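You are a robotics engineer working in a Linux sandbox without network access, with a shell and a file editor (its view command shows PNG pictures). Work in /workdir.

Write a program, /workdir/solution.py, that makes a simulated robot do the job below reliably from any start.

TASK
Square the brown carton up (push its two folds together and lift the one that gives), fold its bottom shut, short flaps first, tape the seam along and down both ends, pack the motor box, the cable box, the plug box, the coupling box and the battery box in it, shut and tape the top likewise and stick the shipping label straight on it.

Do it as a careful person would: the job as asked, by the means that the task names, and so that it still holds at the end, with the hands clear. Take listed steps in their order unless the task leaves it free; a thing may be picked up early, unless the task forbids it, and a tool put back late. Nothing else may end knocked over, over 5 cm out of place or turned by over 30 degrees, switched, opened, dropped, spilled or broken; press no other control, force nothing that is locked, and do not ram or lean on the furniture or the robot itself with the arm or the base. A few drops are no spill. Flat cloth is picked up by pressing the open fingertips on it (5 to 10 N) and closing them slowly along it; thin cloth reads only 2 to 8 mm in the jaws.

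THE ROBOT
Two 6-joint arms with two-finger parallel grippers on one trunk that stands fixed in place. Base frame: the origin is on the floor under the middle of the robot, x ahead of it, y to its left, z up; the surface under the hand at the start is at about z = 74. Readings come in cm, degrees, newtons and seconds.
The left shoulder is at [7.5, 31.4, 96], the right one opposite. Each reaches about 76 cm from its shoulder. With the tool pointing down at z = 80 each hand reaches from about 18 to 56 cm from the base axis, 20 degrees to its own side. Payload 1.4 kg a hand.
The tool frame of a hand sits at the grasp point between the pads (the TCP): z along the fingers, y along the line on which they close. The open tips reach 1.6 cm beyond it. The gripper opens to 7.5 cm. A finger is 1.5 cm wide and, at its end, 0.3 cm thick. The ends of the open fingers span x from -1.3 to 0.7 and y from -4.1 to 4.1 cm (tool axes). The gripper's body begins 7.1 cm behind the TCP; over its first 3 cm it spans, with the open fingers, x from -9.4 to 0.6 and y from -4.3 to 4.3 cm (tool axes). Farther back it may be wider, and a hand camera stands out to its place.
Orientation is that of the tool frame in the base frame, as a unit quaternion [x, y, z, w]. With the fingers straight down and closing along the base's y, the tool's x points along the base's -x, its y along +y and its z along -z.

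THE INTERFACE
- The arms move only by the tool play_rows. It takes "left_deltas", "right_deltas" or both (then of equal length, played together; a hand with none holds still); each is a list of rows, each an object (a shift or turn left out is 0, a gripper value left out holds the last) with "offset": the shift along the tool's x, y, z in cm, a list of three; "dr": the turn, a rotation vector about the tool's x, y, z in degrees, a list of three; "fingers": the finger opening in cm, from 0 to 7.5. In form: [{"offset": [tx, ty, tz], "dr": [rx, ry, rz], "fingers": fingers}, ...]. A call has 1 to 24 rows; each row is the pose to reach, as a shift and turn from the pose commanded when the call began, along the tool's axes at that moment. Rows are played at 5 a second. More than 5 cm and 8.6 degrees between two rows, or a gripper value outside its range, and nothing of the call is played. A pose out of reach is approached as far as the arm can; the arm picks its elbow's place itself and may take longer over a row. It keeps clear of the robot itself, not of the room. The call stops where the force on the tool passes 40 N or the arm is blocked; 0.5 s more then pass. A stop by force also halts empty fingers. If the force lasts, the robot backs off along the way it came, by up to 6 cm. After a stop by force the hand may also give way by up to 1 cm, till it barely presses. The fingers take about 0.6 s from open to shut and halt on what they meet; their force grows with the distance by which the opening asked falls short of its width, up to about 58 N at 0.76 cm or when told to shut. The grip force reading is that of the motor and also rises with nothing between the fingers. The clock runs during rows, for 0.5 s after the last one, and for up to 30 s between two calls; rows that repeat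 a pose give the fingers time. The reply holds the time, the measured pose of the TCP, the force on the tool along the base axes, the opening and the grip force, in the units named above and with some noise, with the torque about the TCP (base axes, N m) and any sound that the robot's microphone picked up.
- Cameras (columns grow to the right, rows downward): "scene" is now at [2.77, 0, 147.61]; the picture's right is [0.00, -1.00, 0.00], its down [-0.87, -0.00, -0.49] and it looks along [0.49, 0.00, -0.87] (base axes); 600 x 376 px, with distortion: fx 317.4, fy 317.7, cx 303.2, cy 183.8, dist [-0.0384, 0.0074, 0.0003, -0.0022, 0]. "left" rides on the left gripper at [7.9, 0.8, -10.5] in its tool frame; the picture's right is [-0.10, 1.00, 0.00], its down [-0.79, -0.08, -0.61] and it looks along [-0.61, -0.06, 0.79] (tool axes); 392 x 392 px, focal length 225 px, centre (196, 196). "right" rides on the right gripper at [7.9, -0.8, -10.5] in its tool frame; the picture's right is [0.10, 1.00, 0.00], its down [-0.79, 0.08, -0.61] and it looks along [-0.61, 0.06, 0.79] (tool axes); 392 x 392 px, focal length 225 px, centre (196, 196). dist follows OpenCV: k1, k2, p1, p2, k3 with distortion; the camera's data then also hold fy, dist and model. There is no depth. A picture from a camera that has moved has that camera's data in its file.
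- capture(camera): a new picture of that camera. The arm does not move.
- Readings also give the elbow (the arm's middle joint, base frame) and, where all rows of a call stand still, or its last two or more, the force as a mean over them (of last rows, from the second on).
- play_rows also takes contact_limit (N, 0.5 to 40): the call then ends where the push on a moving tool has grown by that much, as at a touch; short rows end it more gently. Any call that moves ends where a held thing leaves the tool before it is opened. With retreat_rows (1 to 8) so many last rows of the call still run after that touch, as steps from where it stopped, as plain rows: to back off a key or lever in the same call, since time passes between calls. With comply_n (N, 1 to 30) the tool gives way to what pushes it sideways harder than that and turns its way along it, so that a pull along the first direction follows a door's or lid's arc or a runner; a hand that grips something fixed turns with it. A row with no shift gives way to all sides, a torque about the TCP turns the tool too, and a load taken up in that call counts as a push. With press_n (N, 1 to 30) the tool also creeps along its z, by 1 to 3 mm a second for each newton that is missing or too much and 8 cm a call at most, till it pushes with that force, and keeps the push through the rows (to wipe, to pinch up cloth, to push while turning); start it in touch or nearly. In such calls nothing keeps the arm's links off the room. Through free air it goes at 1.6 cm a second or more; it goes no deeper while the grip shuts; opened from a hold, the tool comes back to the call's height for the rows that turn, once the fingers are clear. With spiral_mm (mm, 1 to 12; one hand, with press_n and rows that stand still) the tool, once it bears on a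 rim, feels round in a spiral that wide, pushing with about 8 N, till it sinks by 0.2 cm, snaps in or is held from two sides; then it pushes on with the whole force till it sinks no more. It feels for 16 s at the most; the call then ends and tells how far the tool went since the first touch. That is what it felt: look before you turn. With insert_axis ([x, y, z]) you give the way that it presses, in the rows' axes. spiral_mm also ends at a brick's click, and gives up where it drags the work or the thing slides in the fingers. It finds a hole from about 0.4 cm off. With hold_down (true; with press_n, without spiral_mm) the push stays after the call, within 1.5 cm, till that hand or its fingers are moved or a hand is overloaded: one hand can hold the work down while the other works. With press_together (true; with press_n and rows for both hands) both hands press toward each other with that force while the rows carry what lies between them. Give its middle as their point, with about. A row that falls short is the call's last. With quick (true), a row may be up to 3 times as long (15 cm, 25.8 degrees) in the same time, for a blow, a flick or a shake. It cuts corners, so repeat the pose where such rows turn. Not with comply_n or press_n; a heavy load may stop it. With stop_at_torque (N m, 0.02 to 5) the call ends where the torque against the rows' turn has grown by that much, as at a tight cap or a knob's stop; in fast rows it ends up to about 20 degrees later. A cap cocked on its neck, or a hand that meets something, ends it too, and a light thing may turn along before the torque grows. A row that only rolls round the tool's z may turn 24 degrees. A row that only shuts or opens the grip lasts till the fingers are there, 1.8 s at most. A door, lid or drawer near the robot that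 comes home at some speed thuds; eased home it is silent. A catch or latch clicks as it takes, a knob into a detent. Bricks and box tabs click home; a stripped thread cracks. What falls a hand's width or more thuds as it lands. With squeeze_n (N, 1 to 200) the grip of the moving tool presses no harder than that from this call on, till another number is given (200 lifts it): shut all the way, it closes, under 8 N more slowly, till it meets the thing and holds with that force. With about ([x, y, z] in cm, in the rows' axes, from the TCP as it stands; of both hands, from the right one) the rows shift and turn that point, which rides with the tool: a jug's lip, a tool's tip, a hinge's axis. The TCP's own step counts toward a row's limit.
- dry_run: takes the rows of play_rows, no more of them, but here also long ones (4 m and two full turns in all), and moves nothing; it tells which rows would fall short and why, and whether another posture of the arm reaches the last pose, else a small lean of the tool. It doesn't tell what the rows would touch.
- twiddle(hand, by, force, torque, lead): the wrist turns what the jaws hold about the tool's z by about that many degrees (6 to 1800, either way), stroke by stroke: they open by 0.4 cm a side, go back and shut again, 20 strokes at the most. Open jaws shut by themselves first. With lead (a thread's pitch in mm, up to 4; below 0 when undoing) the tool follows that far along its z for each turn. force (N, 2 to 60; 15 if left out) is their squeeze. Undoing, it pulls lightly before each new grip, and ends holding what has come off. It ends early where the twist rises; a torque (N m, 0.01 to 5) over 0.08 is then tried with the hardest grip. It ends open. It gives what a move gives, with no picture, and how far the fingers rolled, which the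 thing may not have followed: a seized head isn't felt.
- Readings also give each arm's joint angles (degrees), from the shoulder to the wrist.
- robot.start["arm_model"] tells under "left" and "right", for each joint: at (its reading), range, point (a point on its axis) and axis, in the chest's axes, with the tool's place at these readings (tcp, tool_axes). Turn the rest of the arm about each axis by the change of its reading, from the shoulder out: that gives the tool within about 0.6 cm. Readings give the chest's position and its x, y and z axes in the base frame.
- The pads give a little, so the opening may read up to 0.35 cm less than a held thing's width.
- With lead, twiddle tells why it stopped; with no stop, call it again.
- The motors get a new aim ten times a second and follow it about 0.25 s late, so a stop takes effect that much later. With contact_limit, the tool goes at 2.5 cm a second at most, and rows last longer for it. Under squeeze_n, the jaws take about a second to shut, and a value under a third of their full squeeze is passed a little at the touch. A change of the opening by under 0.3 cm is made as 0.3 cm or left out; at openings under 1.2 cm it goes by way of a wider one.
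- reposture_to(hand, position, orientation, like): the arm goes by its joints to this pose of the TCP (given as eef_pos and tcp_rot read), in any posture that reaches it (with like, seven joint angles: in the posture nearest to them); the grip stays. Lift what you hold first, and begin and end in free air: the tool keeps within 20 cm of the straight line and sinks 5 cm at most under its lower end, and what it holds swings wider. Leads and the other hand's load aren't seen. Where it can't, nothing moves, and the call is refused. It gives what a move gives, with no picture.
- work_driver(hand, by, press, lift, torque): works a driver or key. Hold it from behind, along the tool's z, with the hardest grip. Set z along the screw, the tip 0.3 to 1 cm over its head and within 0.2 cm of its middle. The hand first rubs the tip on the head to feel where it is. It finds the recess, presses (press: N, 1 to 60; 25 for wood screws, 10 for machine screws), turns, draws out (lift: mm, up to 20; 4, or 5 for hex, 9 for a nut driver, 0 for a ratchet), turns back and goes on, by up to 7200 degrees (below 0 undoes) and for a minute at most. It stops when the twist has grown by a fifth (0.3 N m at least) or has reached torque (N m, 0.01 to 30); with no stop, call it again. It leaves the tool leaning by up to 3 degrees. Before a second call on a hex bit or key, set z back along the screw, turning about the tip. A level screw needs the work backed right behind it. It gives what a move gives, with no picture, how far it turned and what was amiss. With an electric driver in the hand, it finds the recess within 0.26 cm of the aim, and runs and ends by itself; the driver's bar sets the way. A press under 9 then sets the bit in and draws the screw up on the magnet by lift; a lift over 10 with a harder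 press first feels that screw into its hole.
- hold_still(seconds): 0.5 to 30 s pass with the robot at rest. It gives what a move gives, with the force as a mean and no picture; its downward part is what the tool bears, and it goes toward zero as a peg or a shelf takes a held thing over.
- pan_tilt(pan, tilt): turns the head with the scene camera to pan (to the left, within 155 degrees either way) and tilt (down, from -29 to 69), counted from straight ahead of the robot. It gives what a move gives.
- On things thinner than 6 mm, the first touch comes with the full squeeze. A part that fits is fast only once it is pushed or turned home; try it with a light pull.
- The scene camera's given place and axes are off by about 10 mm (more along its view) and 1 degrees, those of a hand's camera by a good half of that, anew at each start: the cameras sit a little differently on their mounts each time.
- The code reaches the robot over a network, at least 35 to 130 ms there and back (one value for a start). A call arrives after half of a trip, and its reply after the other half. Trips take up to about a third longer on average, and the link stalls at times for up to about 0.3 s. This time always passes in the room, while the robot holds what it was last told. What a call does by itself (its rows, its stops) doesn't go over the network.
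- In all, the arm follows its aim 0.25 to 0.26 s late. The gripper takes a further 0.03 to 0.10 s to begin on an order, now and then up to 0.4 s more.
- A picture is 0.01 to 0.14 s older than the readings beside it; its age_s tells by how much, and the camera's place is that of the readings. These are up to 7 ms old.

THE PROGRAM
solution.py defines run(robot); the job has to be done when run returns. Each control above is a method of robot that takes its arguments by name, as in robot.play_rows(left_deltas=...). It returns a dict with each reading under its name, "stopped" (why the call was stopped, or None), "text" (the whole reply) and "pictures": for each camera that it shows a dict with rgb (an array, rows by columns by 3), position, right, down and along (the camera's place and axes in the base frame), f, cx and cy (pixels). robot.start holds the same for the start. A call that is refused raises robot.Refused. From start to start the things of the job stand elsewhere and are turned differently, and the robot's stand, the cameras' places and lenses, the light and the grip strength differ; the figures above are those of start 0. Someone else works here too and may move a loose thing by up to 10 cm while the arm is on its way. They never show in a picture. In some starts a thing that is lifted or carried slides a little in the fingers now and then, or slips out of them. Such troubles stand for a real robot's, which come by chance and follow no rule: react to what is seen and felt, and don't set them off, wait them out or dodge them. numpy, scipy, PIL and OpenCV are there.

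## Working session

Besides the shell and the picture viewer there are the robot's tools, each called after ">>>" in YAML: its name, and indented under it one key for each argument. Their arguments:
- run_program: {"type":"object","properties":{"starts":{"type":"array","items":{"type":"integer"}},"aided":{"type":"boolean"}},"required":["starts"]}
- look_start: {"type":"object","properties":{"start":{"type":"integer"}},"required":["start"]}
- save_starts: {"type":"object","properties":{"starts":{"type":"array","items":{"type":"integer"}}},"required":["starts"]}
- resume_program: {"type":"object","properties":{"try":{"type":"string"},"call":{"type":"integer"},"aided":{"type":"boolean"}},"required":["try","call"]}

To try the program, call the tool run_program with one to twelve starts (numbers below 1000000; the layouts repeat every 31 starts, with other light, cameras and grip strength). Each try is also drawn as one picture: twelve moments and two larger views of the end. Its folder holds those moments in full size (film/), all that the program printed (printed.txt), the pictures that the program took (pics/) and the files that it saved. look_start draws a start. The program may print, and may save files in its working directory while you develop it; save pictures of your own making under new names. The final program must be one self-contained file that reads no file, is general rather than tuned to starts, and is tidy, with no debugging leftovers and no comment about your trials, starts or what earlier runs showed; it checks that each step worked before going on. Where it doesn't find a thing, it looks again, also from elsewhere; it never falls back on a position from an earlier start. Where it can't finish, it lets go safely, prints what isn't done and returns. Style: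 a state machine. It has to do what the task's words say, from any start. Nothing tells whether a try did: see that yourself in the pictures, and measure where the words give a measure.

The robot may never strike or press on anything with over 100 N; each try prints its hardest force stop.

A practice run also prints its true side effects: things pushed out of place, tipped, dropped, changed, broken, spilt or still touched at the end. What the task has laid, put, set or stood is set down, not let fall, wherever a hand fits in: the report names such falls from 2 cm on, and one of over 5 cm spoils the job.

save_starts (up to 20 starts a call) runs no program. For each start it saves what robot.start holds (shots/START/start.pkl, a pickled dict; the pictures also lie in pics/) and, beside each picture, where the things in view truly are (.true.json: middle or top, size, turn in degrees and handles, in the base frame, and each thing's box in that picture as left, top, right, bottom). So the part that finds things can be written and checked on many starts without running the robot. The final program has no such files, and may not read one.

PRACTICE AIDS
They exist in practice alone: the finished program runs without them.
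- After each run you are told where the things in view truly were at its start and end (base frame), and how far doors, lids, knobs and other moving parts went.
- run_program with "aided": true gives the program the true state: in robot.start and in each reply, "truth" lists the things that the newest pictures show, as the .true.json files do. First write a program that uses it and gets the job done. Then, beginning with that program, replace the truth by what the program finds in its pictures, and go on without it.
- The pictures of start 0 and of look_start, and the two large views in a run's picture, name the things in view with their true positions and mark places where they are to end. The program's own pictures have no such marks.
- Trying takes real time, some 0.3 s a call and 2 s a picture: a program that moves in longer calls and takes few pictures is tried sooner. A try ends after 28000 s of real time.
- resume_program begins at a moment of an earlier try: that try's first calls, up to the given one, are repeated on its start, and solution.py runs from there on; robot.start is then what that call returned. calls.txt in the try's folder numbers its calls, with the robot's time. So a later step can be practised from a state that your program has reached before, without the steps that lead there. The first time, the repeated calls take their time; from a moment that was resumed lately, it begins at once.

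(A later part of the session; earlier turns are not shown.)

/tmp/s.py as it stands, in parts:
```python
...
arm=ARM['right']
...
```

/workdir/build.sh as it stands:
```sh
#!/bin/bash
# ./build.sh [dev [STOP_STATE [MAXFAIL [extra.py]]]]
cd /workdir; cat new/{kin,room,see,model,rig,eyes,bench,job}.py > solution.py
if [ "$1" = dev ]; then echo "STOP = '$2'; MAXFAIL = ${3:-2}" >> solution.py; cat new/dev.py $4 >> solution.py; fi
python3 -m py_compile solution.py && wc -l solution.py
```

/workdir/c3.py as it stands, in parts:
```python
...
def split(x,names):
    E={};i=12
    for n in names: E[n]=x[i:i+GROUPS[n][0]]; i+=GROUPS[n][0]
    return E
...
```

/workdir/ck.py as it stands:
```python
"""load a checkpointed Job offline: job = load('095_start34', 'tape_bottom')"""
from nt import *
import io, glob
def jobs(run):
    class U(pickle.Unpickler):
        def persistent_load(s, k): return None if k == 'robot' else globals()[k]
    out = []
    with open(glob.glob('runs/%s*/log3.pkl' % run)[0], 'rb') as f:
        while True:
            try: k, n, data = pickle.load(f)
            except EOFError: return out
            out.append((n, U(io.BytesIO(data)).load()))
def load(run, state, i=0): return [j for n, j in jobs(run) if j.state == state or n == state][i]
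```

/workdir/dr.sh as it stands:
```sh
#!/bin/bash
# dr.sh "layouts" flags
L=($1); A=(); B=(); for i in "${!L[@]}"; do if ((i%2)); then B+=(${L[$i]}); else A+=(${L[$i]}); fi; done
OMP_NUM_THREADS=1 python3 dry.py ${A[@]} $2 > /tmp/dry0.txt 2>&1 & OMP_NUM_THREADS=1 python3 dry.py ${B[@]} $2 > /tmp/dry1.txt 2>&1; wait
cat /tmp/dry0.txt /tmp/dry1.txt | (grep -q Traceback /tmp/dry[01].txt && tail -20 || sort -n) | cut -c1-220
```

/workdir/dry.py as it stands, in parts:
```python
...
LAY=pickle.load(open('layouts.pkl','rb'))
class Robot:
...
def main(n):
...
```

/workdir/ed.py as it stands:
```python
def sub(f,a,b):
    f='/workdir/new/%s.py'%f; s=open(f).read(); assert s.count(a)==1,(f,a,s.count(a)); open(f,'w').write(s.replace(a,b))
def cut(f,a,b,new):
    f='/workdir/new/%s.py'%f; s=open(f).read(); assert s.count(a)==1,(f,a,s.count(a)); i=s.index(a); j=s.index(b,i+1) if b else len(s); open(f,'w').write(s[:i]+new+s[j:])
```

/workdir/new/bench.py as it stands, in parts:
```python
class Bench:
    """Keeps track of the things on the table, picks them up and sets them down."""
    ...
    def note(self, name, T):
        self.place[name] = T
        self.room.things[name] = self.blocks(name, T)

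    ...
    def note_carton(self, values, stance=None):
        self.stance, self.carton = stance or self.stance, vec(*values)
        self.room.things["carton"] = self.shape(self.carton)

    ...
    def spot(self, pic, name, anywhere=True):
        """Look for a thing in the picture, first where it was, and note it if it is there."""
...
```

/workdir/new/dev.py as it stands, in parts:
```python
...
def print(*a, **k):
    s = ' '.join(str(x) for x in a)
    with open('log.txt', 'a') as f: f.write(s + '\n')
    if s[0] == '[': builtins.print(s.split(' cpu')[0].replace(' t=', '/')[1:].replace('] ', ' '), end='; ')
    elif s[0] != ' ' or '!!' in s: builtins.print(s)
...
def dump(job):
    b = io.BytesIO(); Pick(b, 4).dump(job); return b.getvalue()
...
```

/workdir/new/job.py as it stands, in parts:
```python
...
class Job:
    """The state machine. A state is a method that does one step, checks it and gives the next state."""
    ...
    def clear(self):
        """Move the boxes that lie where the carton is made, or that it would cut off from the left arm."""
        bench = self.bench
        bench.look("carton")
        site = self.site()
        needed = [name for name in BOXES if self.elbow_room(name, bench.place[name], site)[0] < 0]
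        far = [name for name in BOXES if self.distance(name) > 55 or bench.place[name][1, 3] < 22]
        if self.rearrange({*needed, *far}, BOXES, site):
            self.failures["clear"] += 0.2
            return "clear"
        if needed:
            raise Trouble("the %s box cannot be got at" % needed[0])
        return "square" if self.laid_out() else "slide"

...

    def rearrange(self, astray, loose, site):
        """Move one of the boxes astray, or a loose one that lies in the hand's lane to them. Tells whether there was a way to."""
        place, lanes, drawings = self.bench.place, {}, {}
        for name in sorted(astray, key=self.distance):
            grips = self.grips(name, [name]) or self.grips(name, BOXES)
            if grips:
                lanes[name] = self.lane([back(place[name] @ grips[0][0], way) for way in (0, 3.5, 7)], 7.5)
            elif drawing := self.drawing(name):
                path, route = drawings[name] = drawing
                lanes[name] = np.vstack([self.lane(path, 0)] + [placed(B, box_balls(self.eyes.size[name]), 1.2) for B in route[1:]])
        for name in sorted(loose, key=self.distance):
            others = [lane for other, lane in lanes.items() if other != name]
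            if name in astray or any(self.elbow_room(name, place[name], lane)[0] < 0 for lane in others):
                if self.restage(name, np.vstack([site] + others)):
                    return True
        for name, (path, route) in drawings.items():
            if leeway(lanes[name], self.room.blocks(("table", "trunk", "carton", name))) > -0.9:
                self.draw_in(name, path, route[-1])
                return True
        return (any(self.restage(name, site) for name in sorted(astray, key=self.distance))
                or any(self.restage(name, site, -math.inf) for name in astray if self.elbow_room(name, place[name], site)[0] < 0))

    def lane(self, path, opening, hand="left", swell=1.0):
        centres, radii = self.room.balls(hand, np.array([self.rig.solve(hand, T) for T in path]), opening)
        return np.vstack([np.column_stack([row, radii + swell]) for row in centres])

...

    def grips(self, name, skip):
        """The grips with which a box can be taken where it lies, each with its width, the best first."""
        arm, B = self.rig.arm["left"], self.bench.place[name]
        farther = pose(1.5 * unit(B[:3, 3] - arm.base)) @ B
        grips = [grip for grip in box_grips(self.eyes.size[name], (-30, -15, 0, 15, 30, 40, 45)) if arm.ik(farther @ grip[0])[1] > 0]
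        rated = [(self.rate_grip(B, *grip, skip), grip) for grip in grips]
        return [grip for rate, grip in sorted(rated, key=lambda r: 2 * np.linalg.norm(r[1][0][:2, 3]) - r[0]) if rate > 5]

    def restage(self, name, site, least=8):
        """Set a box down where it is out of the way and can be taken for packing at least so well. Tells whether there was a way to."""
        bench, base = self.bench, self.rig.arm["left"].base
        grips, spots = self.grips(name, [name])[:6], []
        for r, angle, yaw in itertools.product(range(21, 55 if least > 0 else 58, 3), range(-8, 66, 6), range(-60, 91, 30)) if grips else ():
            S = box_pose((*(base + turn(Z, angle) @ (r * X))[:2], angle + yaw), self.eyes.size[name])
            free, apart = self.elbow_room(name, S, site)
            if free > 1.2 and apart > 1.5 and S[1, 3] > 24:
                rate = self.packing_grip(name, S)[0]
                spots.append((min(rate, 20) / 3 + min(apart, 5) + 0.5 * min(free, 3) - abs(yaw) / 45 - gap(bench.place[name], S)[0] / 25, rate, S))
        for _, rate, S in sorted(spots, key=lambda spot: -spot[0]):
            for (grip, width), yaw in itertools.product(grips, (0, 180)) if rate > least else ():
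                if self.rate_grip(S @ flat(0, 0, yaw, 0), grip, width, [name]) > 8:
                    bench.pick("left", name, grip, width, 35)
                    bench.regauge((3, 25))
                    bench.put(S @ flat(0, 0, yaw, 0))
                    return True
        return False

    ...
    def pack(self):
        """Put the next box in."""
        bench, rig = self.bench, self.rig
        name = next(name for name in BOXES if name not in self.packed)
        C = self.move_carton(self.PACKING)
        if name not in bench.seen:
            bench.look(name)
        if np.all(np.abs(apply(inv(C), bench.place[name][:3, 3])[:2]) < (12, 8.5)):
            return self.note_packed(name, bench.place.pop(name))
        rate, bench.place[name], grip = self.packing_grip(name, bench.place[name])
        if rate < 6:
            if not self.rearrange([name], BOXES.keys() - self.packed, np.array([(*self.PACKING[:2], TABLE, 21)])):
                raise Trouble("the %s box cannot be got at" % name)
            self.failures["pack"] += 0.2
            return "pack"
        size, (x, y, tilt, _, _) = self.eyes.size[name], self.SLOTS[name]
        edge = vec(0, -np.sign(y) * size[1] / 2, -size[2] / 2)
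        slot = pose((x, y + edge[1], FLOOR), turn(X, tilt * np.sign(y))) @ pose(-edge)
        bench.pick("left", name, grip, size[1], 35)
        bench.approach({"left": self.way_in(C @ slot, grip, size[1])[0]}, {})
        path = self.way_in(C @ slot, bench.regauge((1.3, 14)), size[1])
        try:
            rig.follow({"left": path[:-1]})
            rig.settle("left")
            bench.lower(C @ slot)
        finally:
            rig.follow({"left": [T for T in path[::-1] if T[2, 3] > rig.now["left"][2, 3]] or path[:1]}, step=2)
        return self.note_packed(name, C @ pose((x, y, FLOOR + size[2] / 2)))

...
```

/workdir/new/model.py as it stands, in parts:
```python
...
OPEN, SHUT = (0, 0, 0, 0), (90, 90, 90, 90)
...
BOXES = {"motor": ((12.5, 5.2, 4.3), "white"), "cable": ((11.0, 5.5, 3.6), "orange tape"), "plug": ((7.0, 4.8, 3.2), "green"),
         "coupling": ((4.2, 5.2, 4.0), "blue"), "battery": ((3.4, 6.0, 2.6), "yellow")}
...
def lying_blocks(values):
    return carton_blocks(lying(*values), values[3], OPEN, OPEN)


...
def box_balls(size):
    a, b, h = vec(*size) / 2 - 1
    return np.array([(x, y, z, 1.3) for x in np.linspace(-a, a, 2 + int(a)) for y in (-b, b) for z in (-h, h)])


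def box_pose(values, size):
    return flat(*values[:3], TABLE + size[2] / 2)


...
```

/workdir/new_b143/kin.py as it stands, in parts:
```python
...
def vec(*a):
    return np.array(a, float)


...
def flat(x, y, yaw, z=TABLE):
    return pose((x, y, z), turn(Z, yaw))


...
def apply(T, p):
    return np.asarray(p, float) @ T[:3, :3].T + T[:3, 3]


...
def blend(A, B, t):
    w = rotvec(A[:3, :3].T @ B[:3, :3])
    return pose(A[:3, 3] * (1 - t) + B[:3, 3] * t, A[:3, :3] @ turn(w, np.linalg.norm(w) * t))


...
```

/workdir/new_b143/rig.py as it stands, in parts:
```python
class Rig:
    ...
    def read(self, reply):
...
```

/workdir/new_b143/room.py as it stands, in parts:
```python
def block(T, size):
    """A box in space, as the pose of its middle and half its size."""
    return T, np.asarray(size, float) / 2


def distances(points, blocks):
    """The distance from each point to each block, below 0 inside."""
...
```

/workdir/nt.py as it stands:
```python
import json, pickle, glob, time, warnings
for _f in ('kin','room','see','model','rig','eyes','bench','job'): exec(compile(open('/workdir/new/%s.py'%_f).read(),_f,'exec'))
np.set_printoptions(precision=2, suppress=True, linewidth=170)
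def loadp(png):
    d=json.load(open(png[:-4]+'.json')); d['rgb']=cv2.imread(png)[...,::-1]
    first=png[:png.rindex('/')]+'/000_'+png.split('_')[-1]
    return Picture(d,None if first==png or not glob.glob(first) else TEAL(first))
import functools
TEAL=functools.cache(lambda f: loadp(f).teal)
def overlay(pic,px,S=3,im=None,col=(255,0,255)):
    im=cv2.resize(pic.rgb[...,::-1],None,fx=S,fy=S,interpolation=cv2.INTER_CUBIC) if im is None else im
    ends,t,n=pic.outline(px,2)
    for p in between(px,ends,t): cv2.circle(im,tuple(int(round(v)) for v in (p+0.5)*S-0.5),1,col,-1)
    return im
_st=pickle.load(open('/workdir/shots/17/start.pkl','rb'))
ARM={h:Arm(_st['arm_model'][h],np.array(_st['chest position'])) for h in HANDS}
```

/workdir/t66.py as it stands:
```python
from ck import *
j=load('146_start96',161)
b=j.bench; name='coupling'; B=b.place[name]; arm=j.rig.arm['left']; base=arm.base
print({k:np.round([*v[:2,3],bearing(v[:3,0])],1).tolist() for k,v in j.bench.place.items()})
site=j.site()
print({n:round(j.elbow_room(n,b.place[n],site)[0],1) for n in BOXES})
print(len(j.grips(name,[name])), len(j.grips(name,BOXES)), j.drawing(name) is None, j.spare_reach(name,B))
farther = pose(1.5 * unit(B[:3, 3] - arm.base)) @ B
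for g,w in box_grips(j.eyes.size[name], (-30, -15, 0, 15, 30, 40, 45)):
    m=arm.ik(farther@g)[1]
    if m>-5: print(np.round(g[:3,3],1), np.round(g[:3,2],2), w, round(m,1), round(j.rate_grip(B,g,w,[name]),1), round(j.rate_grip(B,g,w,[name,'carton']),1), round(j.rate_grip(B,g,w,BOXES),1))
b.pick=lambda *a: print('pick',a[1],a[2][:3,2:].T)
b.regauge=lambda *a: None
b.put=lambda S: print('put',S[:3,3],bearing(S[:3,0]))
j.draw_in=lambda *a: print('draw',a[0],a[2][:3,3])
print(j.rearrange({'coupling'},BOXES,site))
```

```bash
cd /workdir && cat > e_.py <<'E'
from ed import *
sub('job','if self.rearrange({*needed, *far}, BOXES, site):','if self.rearrange(needed, far, BOXES, site):')
sub('job','''    def rearrange(self, astray, loose, site):
        """Move one of the boxes astray, or a loose one that lies in the hand's lane to them. Tells whether there was a way to."""
        place, lanes, drawings = self.bench.place, {}, {}
        for name in sorted(astray, key=self.distance):
''','''    def rearrange(self, needed, wanted, loose, site):
        """Move one of the boxes that must or should go, or a loose one that lies in the hand's lane to them. Tells whether there was a way to."""
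        place, lanes, drawings = self.bench.place, {}, {}
        astray = sorted({*needed, *wanted}, key=self.distance)
        for name in astray:
''')
cut('job','        return (any(self.restage(name, site) for name in sorted(astray','\n    def lane(','''        return any(self.restage(name, site) for name in astray) or any(self.restage(name, site, True) for name in needed)
''')
sub('job','''    def grips(self, name, skip):''','''    def grips(self, name, skip, least=5):''')
sub('job','- r[0]) if rate > 5]','- r[0]) if rate > least]')
cut('job','    def restage(self, name, site, least=8):','            S = box_pose(','''    def restage(self, name, site, makeshift=False):
        """Set a box down where it is out of the way and can be taken for packing. Tells whether there was a way to.

        As a makeshift, the fingers may come close to other things and any place out of the way will do."""
        bench, base = self.bench, self.rig.arm["left"].base
        grips, spots = self.grips(name, [name], 0 if makeshift else 5)[:6], []
        for r, angle, yaw in itertools.product(range(21, 58 if makeshift else 55, 3), range(-8, 66, 6), range(-60, 91, 30)) if grips else ():
''')
sub('job','''sorted(spots, key=lambda spot: -spot[0]):
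            for (grip, width), yaw in itertools.product(grips, (0, 180)) if rate > least else ():''','''sorted(spots, key=lambda spot: (spot[1] <= 8, -spot[0])):
            for (grip, width), yaw in itertools.product(grips, (0, 180)) if rate > 8 or makeshift else ():''')
sub('job','self.rearrange([name], BOXES.keys() - self.packed,','self.rearrange([name], (), BOXES.keys() - self.packed,')
E
python3 e_.py; sed -i "s/j.rearrange({'coupling'},BOXES,site)/j.rearrange(['coupling'],(),BOXES,site)/" t66.py; python3 t66.py | tail -3; ./build.sh; cat dry.py | head -70; time ./dr.sh "0 1 2 3 4 5 6 7 8 9 10 11 12 13 14 15 16 17 18 19"
```

```text
 [ 0.    0.    0.5 ]]
put [32.78 48.58 76.  ] 93.999999999906
True
2064 solution.py
"""kinematic dry run of the whole job on known layouts: python3 dry.py [layouts]"""
from nt import *
import sys
LAY=pickle.load(open('layouts.pkl','rb'))
class Robot:
    class Refused(Exception): pass
    def __init__(s,n): s.start=pickle.load(open(f'shots/{n}/start.pkl','rb')); s.t=0
LOG={}
def play(g,commands,fingers=None,**o):
    n=len(next(iter(commands.values()))); g.robot.t+=0.2*n+0.7*math.ceil(n/24)
    for h in commands:
        g.sent[h]=commands[h][-1]; g.angles[h]=g.goal[h]; g.now[h]=g.arm[h].fk(g.goal[h])
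        if fingers and h in fingers: g.opening[h]=fingers[h] if fingers[h] or 'squeeze_n' not in o else g.width
    g.motors=dict(g.sent)
_run=Rig.run
Rig.lag=lambda g,h: NONE
def run_(g,angles,*a,**k):
    for h,Q in angles.items():
        m=min(g.arm[h].ik(g.arm[h].fk(q))[1] for q in Q); LOG['m']=min(LOG.get('m',99),m)
        d=g.gauge(h,0,('carton','table','label')+tuple(BOXES)+('gun',))(np.array(Q)).min(); LOG['c']=min(LOG.get('c',99),d)
    QL,QR=(np.array(angles[h]) if h in angles else g.goal[h][None] for h in HANDS); LOG['a']=min(LOG.get('a',99),g.apart(QL,QR,0).min())
    return _run(g,angles,*a,**k)
Rig.run=run_; Rig.play=play; Rig.wait=lambda g,s: setattr(g.robot,'t',g.robot.t+s)
_park=Rig.park
def park(g,*h): g.unsure=set(); _park(g,*h)
Rig.park=park
_pick=Bench.pick
def pick(b,hand,name,grip,width,*a): b.rig.width=width or 0.0; LOG['x']=LOG.get('x','')+name[:3]+' '; _pick(b,hand,name,grip,width,*a); b.rig.width=0.3
Bench.pick=pick
_di=Job.draw_in
def di(j,name,path,goal):
    LOG['x']=LOG.get('x','')+'hook-%s(%d) '%(name[:3],2*len(path)-8); _di(j,name,path,goal)
Job.draw_in=di
Job.stuck_label=lambda j: pose((0,-3.7,0)); Eyes.capture=lambda e,n: None; Eyes.held=lambda e,h,n,g: g
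Eyes.carton=lambda e,pic,shape,guess,*a: guess
exec(__import__('textwrap').dedent(open('new/job.py').read().split('    def tape(self):')[1].split('    def check_tape')[0].join(('    def tape(self):',''))).replace('< 0.6 for','< 0.9 for')); Job.tape=tape; Job.check_tape=lambda j: None
def main(n):
    L=LAY[n]; Eyes.calibrate=lambda e: vec(*L['carton'],2)
    def sur(e,pic):
        x,y={10:(15,60),11:(30,60),12:(19,55),13:(20,70),14:(25,64.5),15:(15,55),0:(20,55),1:(19,65.5),2:(19,61),3:(25,54.5),16:(24,50.5),17:(19,65.5),18:(24,66),19:(25,65.5),5:(20,55),6:(19,55),7:(25,70),8:(19,65),9:(17,55)}.get(n,(20,50.5))
        if '-t' in sys.argv: y=max(50.5,max(v[1] for k,v in L.items() if 'box' in k)+5)
        e.table=np.float32([(x,y-130),(x+78,y-130),(x+78,y),(x,y)]).reshape(-1,1,2); e.rig.room.things['fixtures']=[block(pose((max(v[0] for k,v in L.items() if 'box' in k)+21,10,89)),(24,45,30)),block(pose((60,y+e.FENCE+10,100)),(240,20,200))]
    Eyes.surroundings=sur
    def thing(e,pic,name,near=None,taken=()):
        if near is not None: return near
        if name=='gun': return flat(*L.get('red tape gun',(L['carton'][0],L['carton'][1]-42,10)),GUN_HEIGHT)
        if name=='label': x,y,a=L.get('shipping label',(70,-35,-90)); return flat(x,y,a+90,LABEL_HEIGHT)
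        x,y,a=L[name+' box']; s=e.size[name]; return box_pose((x,y,a+90*(s[0]<s[1])),s)
    Eyes.thing=thing
    r=Robot(n); j=Job(r); j.rig.width=0.3; out=''; t0=time.time(); seq=[]
    while j.state!='done' and not ('-c' in sys.argv and j.state=='square'):
        st=j.state
        if not seq or seq[-1][0]!=st: LOG.clear(); seq.append([st,None])
        try: j.state=getattr(j,st)()
        except Trouble as e: out+=' FAIL %s: %s'%(st,e); seq[-1][1]=dict(LOG); break
        seq[-1][1]=dict(LOG)
        if j.failures[st]>=5: out+=' LOOP '+st; break
    bad=' '.join('%s(m%.0f c%.1f a%.1f)'%(s,l.get('m',99),l.get('c',99),l.get('a',99)) for s,l in seq if l.get('m',99)<3 or l.get('c',99)<-3 or l.get('a',99)<0 or '-v' in sys.argv)
    print(n,'%.0fs cpu %.0f'%(r.t,time.time()-t0),bad,'|',' / '.join(l.get('x','') for s,l in seq if s in('clear','pack')),out,flush=True)
if __name__=='__main__':
    for n in [int(a) for a in sys.argv[1:] if a[0]!='-'] or range(20): main(n)
    for n in [int(a) for a in sys.argv[1:] if a[0]!='-'] or range(20): main(n)
                                                                       ~~~~^^^
  File "/workdir/dry.py", line 54, in main
    try: j.state=getattr(j,st)()
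                 ~~~~~~~~~~~~~^^
  File "job", line 101, in survey
  File "bench", line 57, in look
  File "bench", line 42, in spot
ValueError: too many values to unpack (expected 2)
Traceback (most recent call last):
  File "/workdir/dry.py", line 61, in <module>
    for n in [int(a) for a in sys.argv[1:] if a[0]!='-'] or range(20): main(n)
                                                                       ~~~~^^^
  File "/workdir/dry.py", line 54, in main
    try: j.state=getattr(j,st)()
                 ~~~~~~~~~~~~~^^
  File "job", line 101, in survey
  File "bench", line 57, in look
  File "bench", line 42, in spot
ValueError: too many values to unpack (expected 2)
real	0m1.019s
user	0m1.594s
sys	0m0.106s
```

```bash
cd /workdir && nproc && sed -i 's/^Eyes.carton=lambda e,pic,shape,guess,\*a: guess/Eyes.carton=lambda e,pic,shape,guess,*a: (1,guess); Bench.toppled=lambda b,p: False/' dry.py && python3 - <<'E'
import pickle,numpy as np
L=pickle.load(open('/workdir/layouts.pkl','rb'))
np.set_printoptions(precision=0,suppress=True,linewidth=200)
for n in sorted(L):
    l=L[n]; print(n,np.array(l['carton']),*[np.array(l[k+' box']) for k in ('motor','cable','plug','coupling','battery')],np.array(l.get('red tape gun',0)),np.array(l.get('shipping label',0)))
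E
time ./dr.sh "0 1 2 3 4 5 6 7 8 9 10 11 12 13 14 15 16 17 18 19"
```

```text
2
0 [35.  5. 14.] [ 27.  30. 139.] [ 40.  25. -92.] [ 62.   7. 144.] [  53.   31. -119.] [56. 19. 78.] 0 [ 75. -43. -65.]
1 [32.  8. 25.] [37. 47. 42.] [60. 20. 18.] [49. 44. 51.] [  38.   34. -124.] [  47.   26. -122.] [ 41. -34.  -6.] [ 64. -33. -90.]
2 [39. -1. -4.] [ 37.  40. 100.] [ 38.  25. 104.] [ 66.  19. -58.] [  61.    7. -154.] [62. 30. 89.] [ 40. -41.  10.] [ 64. -38. -90.]
3 [43.  1. 26.] [  41.   30. -101.] [ 63.  33. -74.] [ 30.  24. -97.] [ 73.  -1. 117.] [  64.   15. -124.] 0 0
4 [ 49.  -5. -14.] [ 52.  31. -37.] [ 72.   4. 166.] [  72.   19. -166.] [  44.   15. -162.] [ 60.  20. -16.] [ 50. -44.   1.] 0
5 [46. -4. 18.] [ 29.  35. 141.] [ 43.  36. -53.] [46. 23. 46.] [  61.   18. -121.] [  66.   10. -130.] 0 [ 69. -42. -75.]
6 [ 40.  -5. -21.] [ 25.  22. -89.] [  47.   40. -160.] [ 60.  17. 178.] [ 41.  20. -10.] [  49.   19. -135.] 0 [ 67. -37. -82.]
7 [ 50.  11. -15.] [31. 48. 88.] [  43.   48. -124.] [71. 36. 92.] [ 72.  18. 102.] [ 64.  27. 130.] 0 [  71.  -26. -102.]
8 [ 39.   7. -16.] [ 29.  30. 160.] [ 68.  26. -84.] [59. -5. -7.] [  50.   42. -170.] [58. 32. 56.] 0 [ 69. -35. -76.]
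9 [ 38.  -6. -29.] [28. 24. 82.] [ 55.  20. 166.] [49. 30. 75.] [  22.   12. -151.] [ 59.   7. 163.] [ 36. -49.  14.] [ 61. -44. -56.]
10 [44.  1. -9.] [26. 28. 68.] [36. 23. 99.] [  57.   27. -152.] [  45.   23. -169.] [ 58.  18. -46.] 0 [  67.  -37. -120.]
11 [49.  4.  0.] [43. 31. 78.] [  74.   13. -131.] [ 59.  21. -10.] [56. 30. -1.] [ 65.  38. -89.] 0 [ 74. -38. -90.]
12 [ 47.  -1. -29.] [ 30.  21. 109.] [  52.   41. -149.] [ 60.  20. 107.] [  28.   35. -130.] [  47.   20. -175.] [ 40. -40.   8.] [  70.  -45. -110.]
13 [39. 14.  0.] [27. 42. 21.] [46. 52. -6.] [46. 39. 86.] [ 56.  46. 130.] [ 60.   5. -59.] 0 [ 64. -28. -90.]
14 [44.  8.  0.] [33. 41. 28.] [51. 41. 23.] [  66.   16. -107.] [ 64.  25. 169.] [40. 31.  9.] 0 [ 70. -33. -90.]
15 [38. -3. 14.] [ 25.  35. 162.] [ 33.  20. -93.] [ 46.  22. 143.] [46. 34. -7.] [ 55.  24. -63.] 0 [ 65. -32. -87.]
16 [42. -7.  3.] [  31.   14. -120.] [ 55.  36. -81.] [ 68.  14. -25.] [39. 26. 49.] [72.  4. 24.] 0 0
17 [39.  8.  0.] [  26.   36. -177.] [ 61.  12. 146.] [ 39.  34. -85.] [ 60.  40. -95.] [ 65.  28. -27.] [ 40. -36.  10.] [ 64. -33. -90.]
18 [49. 11. 12.] [53. 29. -9.] [ 37.  38. -29.] [  66.   29. -153.] [ 50.  47. 116.] [  72.   11. -177.] [ 46. -31.  31.] [ 76. -23. -94.]
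19 [44.  6.  0.] [32. 36. 72.] [50. 38.  0.] [  66.    8. -172.] [ 56.  25. -72.] [ 64.  30. -82.] 0 [ 72. -35. -55.]
0 885s cpu 17  | mot cab bat plu  /  / mot cab plu cou bat  
1 862s cpu 16  | bat cab  /  / mot cab plu plu cou bat  
2 874s cpu 16  | cab bat cou plu  / mot cab plu cou bat  
3 921s cpu 19  | mot bat hook-cab(4) hook-cou(14) cou  /  / mot cab cab plu cou bat  
4 922s cpu 20  | cou bat hook-plu(4) plu hook-cab(4) cab  /  / mot cab plu cou bat  
5 867s cpu 15  | plu cou bat  /  / mot cab plu cou bat  
6 890s cpu 15  | mot cou bat plu  /  / mot cab plu cou bat  
7 897s cpu 17  | bat hook-plu(14) hook-cou(6) cou  /  / mot cab plu plu cou bat  
8 878s cpu 18  | bat hook-cab(10) hook-plu(4) plu  /  / mot cab plu cou bat  
9 916s cpu 18  | mot cou plu cab bat  /  / mot cab plu cou bat  
10 871s cpu 16  | cab cou bat  /  / mot cab plu cou bat  
11 906s cpu 18  | mot plu bat hook-cab(14) cab  /  / mot cab plu cou bat  
12 909s cpu 16  | mot bat plu  /  / mot cab cab plu cou cou bat  
13 819s cpu 15  | bat  /  / mot cab plu cou bat  
14 877s cpu 16  | cou hook-plu(12) plu  /  / mot cab cab plu cou bat  
15 887s cpu 16 tape_bottom(m20 c-4.3 a2.4) tape_top(m20 c-4.3 a3.0) | cab plu  /  / mot mot cab plu cou bat bat  
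16 921s cpu 18  | mot cou plu hook-bat(10) bat  /  / mot cab plu cou bat  
17 861s cpu 18  | cou cab bat  /  / mot cab plu cou bat  
18 874s cpu 16  | mot plu hook-bat(6) bat  /  / mot cab plu cou bat  
19 829s cpu 15  | bat plu  /  / mot cab plu cou bat  
real	2m51.493s
user	5m37.899s
sys	0m0.382s
```

```bash
cd /workdir && cat > syn.py <<'E'
"""dry run on made-up layouts: python3 syn.py from to"""
import sys
src=open('dry.py').read().split("if __name__")[0]
src=src.replace("Robot(n)","Robot(n%20)").replace("if '-t' in sys.argv: y=","if 'table' in L: x,y=L['table']\n        if '-t' in sys.argv: y=")
src=src.replace("'-c' in sys.argv and j.state=='square'","j.state=='top_short'").replace("        st=j.state\n","        if j.state=='square': j.bench.note_carton((*j.PACKING,90,*OPEN),'upright'); j.state='pack'\n        st=j.state\n")
src=src.replace("out+=' FAIL %s: %s'%(st,e);","out+=' FAIL %s: %s'%(st,e); j.rig.robot=None; pickle.dump(j,open('/tmp/syn%d.pkl'%n,'wb'));")
exec(src)
def make(n):
    g=np.random.default_rng(n); K=[LAY[k] for k in range(20)]
    while True:
        b=K[g.integers(20)]; c=vec(*b['carton'][:2])+g.normal(0,1.5,2); yaw=g.uniform(-30,30)*(g.random()>0.15)
        L={'carton':(*c,yaw),'table':(c[0]-g.uniform(18,23),max(50.5,c[1]+g.uniform(53,62)))}
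        blocks=lying_blocks(vec(*c,yaw,2))
        for name in BOXES:
            for _ in range(60):
                k=K[g.integers(20)]; p=vec(*k[name+' box'][:2])-k['carton'][:2]+c+g.normal(0,2.5,2); a=g.uniform(-180,180); s=BOXES[name][0]
                B=box_pose((*p,a+90*(s[0]<s[1])),s); pts=apply(B,box_balls(s)[:,:3])
                if distances(pts,blocks).min()>3.7 and np.linalg.norm(p-(7.5,31.4))<73 and pts[:,0].min()>L['table'][0]+2 and pts[:,1].max()<L['table'][1]-4: break
            else: break
            L[name+' box']=(*p,a); blocks=blocks+[block(B,s)]
        else:
            L['red tape gun']=(c[0]+g.uniform(-7,9),c[1]-g.uniform(38,45),g.uniform(-20,32)); L['shipping label']=(c[0]+g.uniform(22,36),c[1]-g.uniform(33,46),g.uniform(-120,-55))
            return L
G=np.random.default_rng(0)
_d=Job.draw_in
def d(j,name,path,goal):
    B=j.bench.place[name]; G2=blend(B,goal,G.uniform(0.75,1.05))@flat(*G.normal(0,0.5,2),G.normal(0,8),0); _d(j,name,path,G2)
Job.draw_in=d
_p=Bench.put
def p(b,T):
    name=b.hold[1]; _p(b,T); b.note(name,T@flat(*G.normal(0,0.5,2),G.normal(0,2),0))
Bench.put=p
for n in range(int(sys.argv[1]),int(sys.argv[2])):
    LAY[n]=make(n); G=np.random.default_rng(n); main(n)
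E
OMP_NUM_THREADS=1 timeout 100 python3 syn.py 100 103; (OMP_NUM_THREADS=1 nice python3 syn.py 103 220 > /tmp/syn.txt 2>&1 &) ; ./build.sh dev none 4
```

```text
100 310s cpu 7  | plu bat hook-cou(10) hook-cou(2) cou  /  / mot cab plu cou bat  
101 294s cpu 5  | mot bat cou plu  /  / mot cab plu cou bat  
102 339s cpu 8  | mot cab cou plu hook-bat(4) bat  /  / mot cab plu cou bat  
2204 solution.py
```

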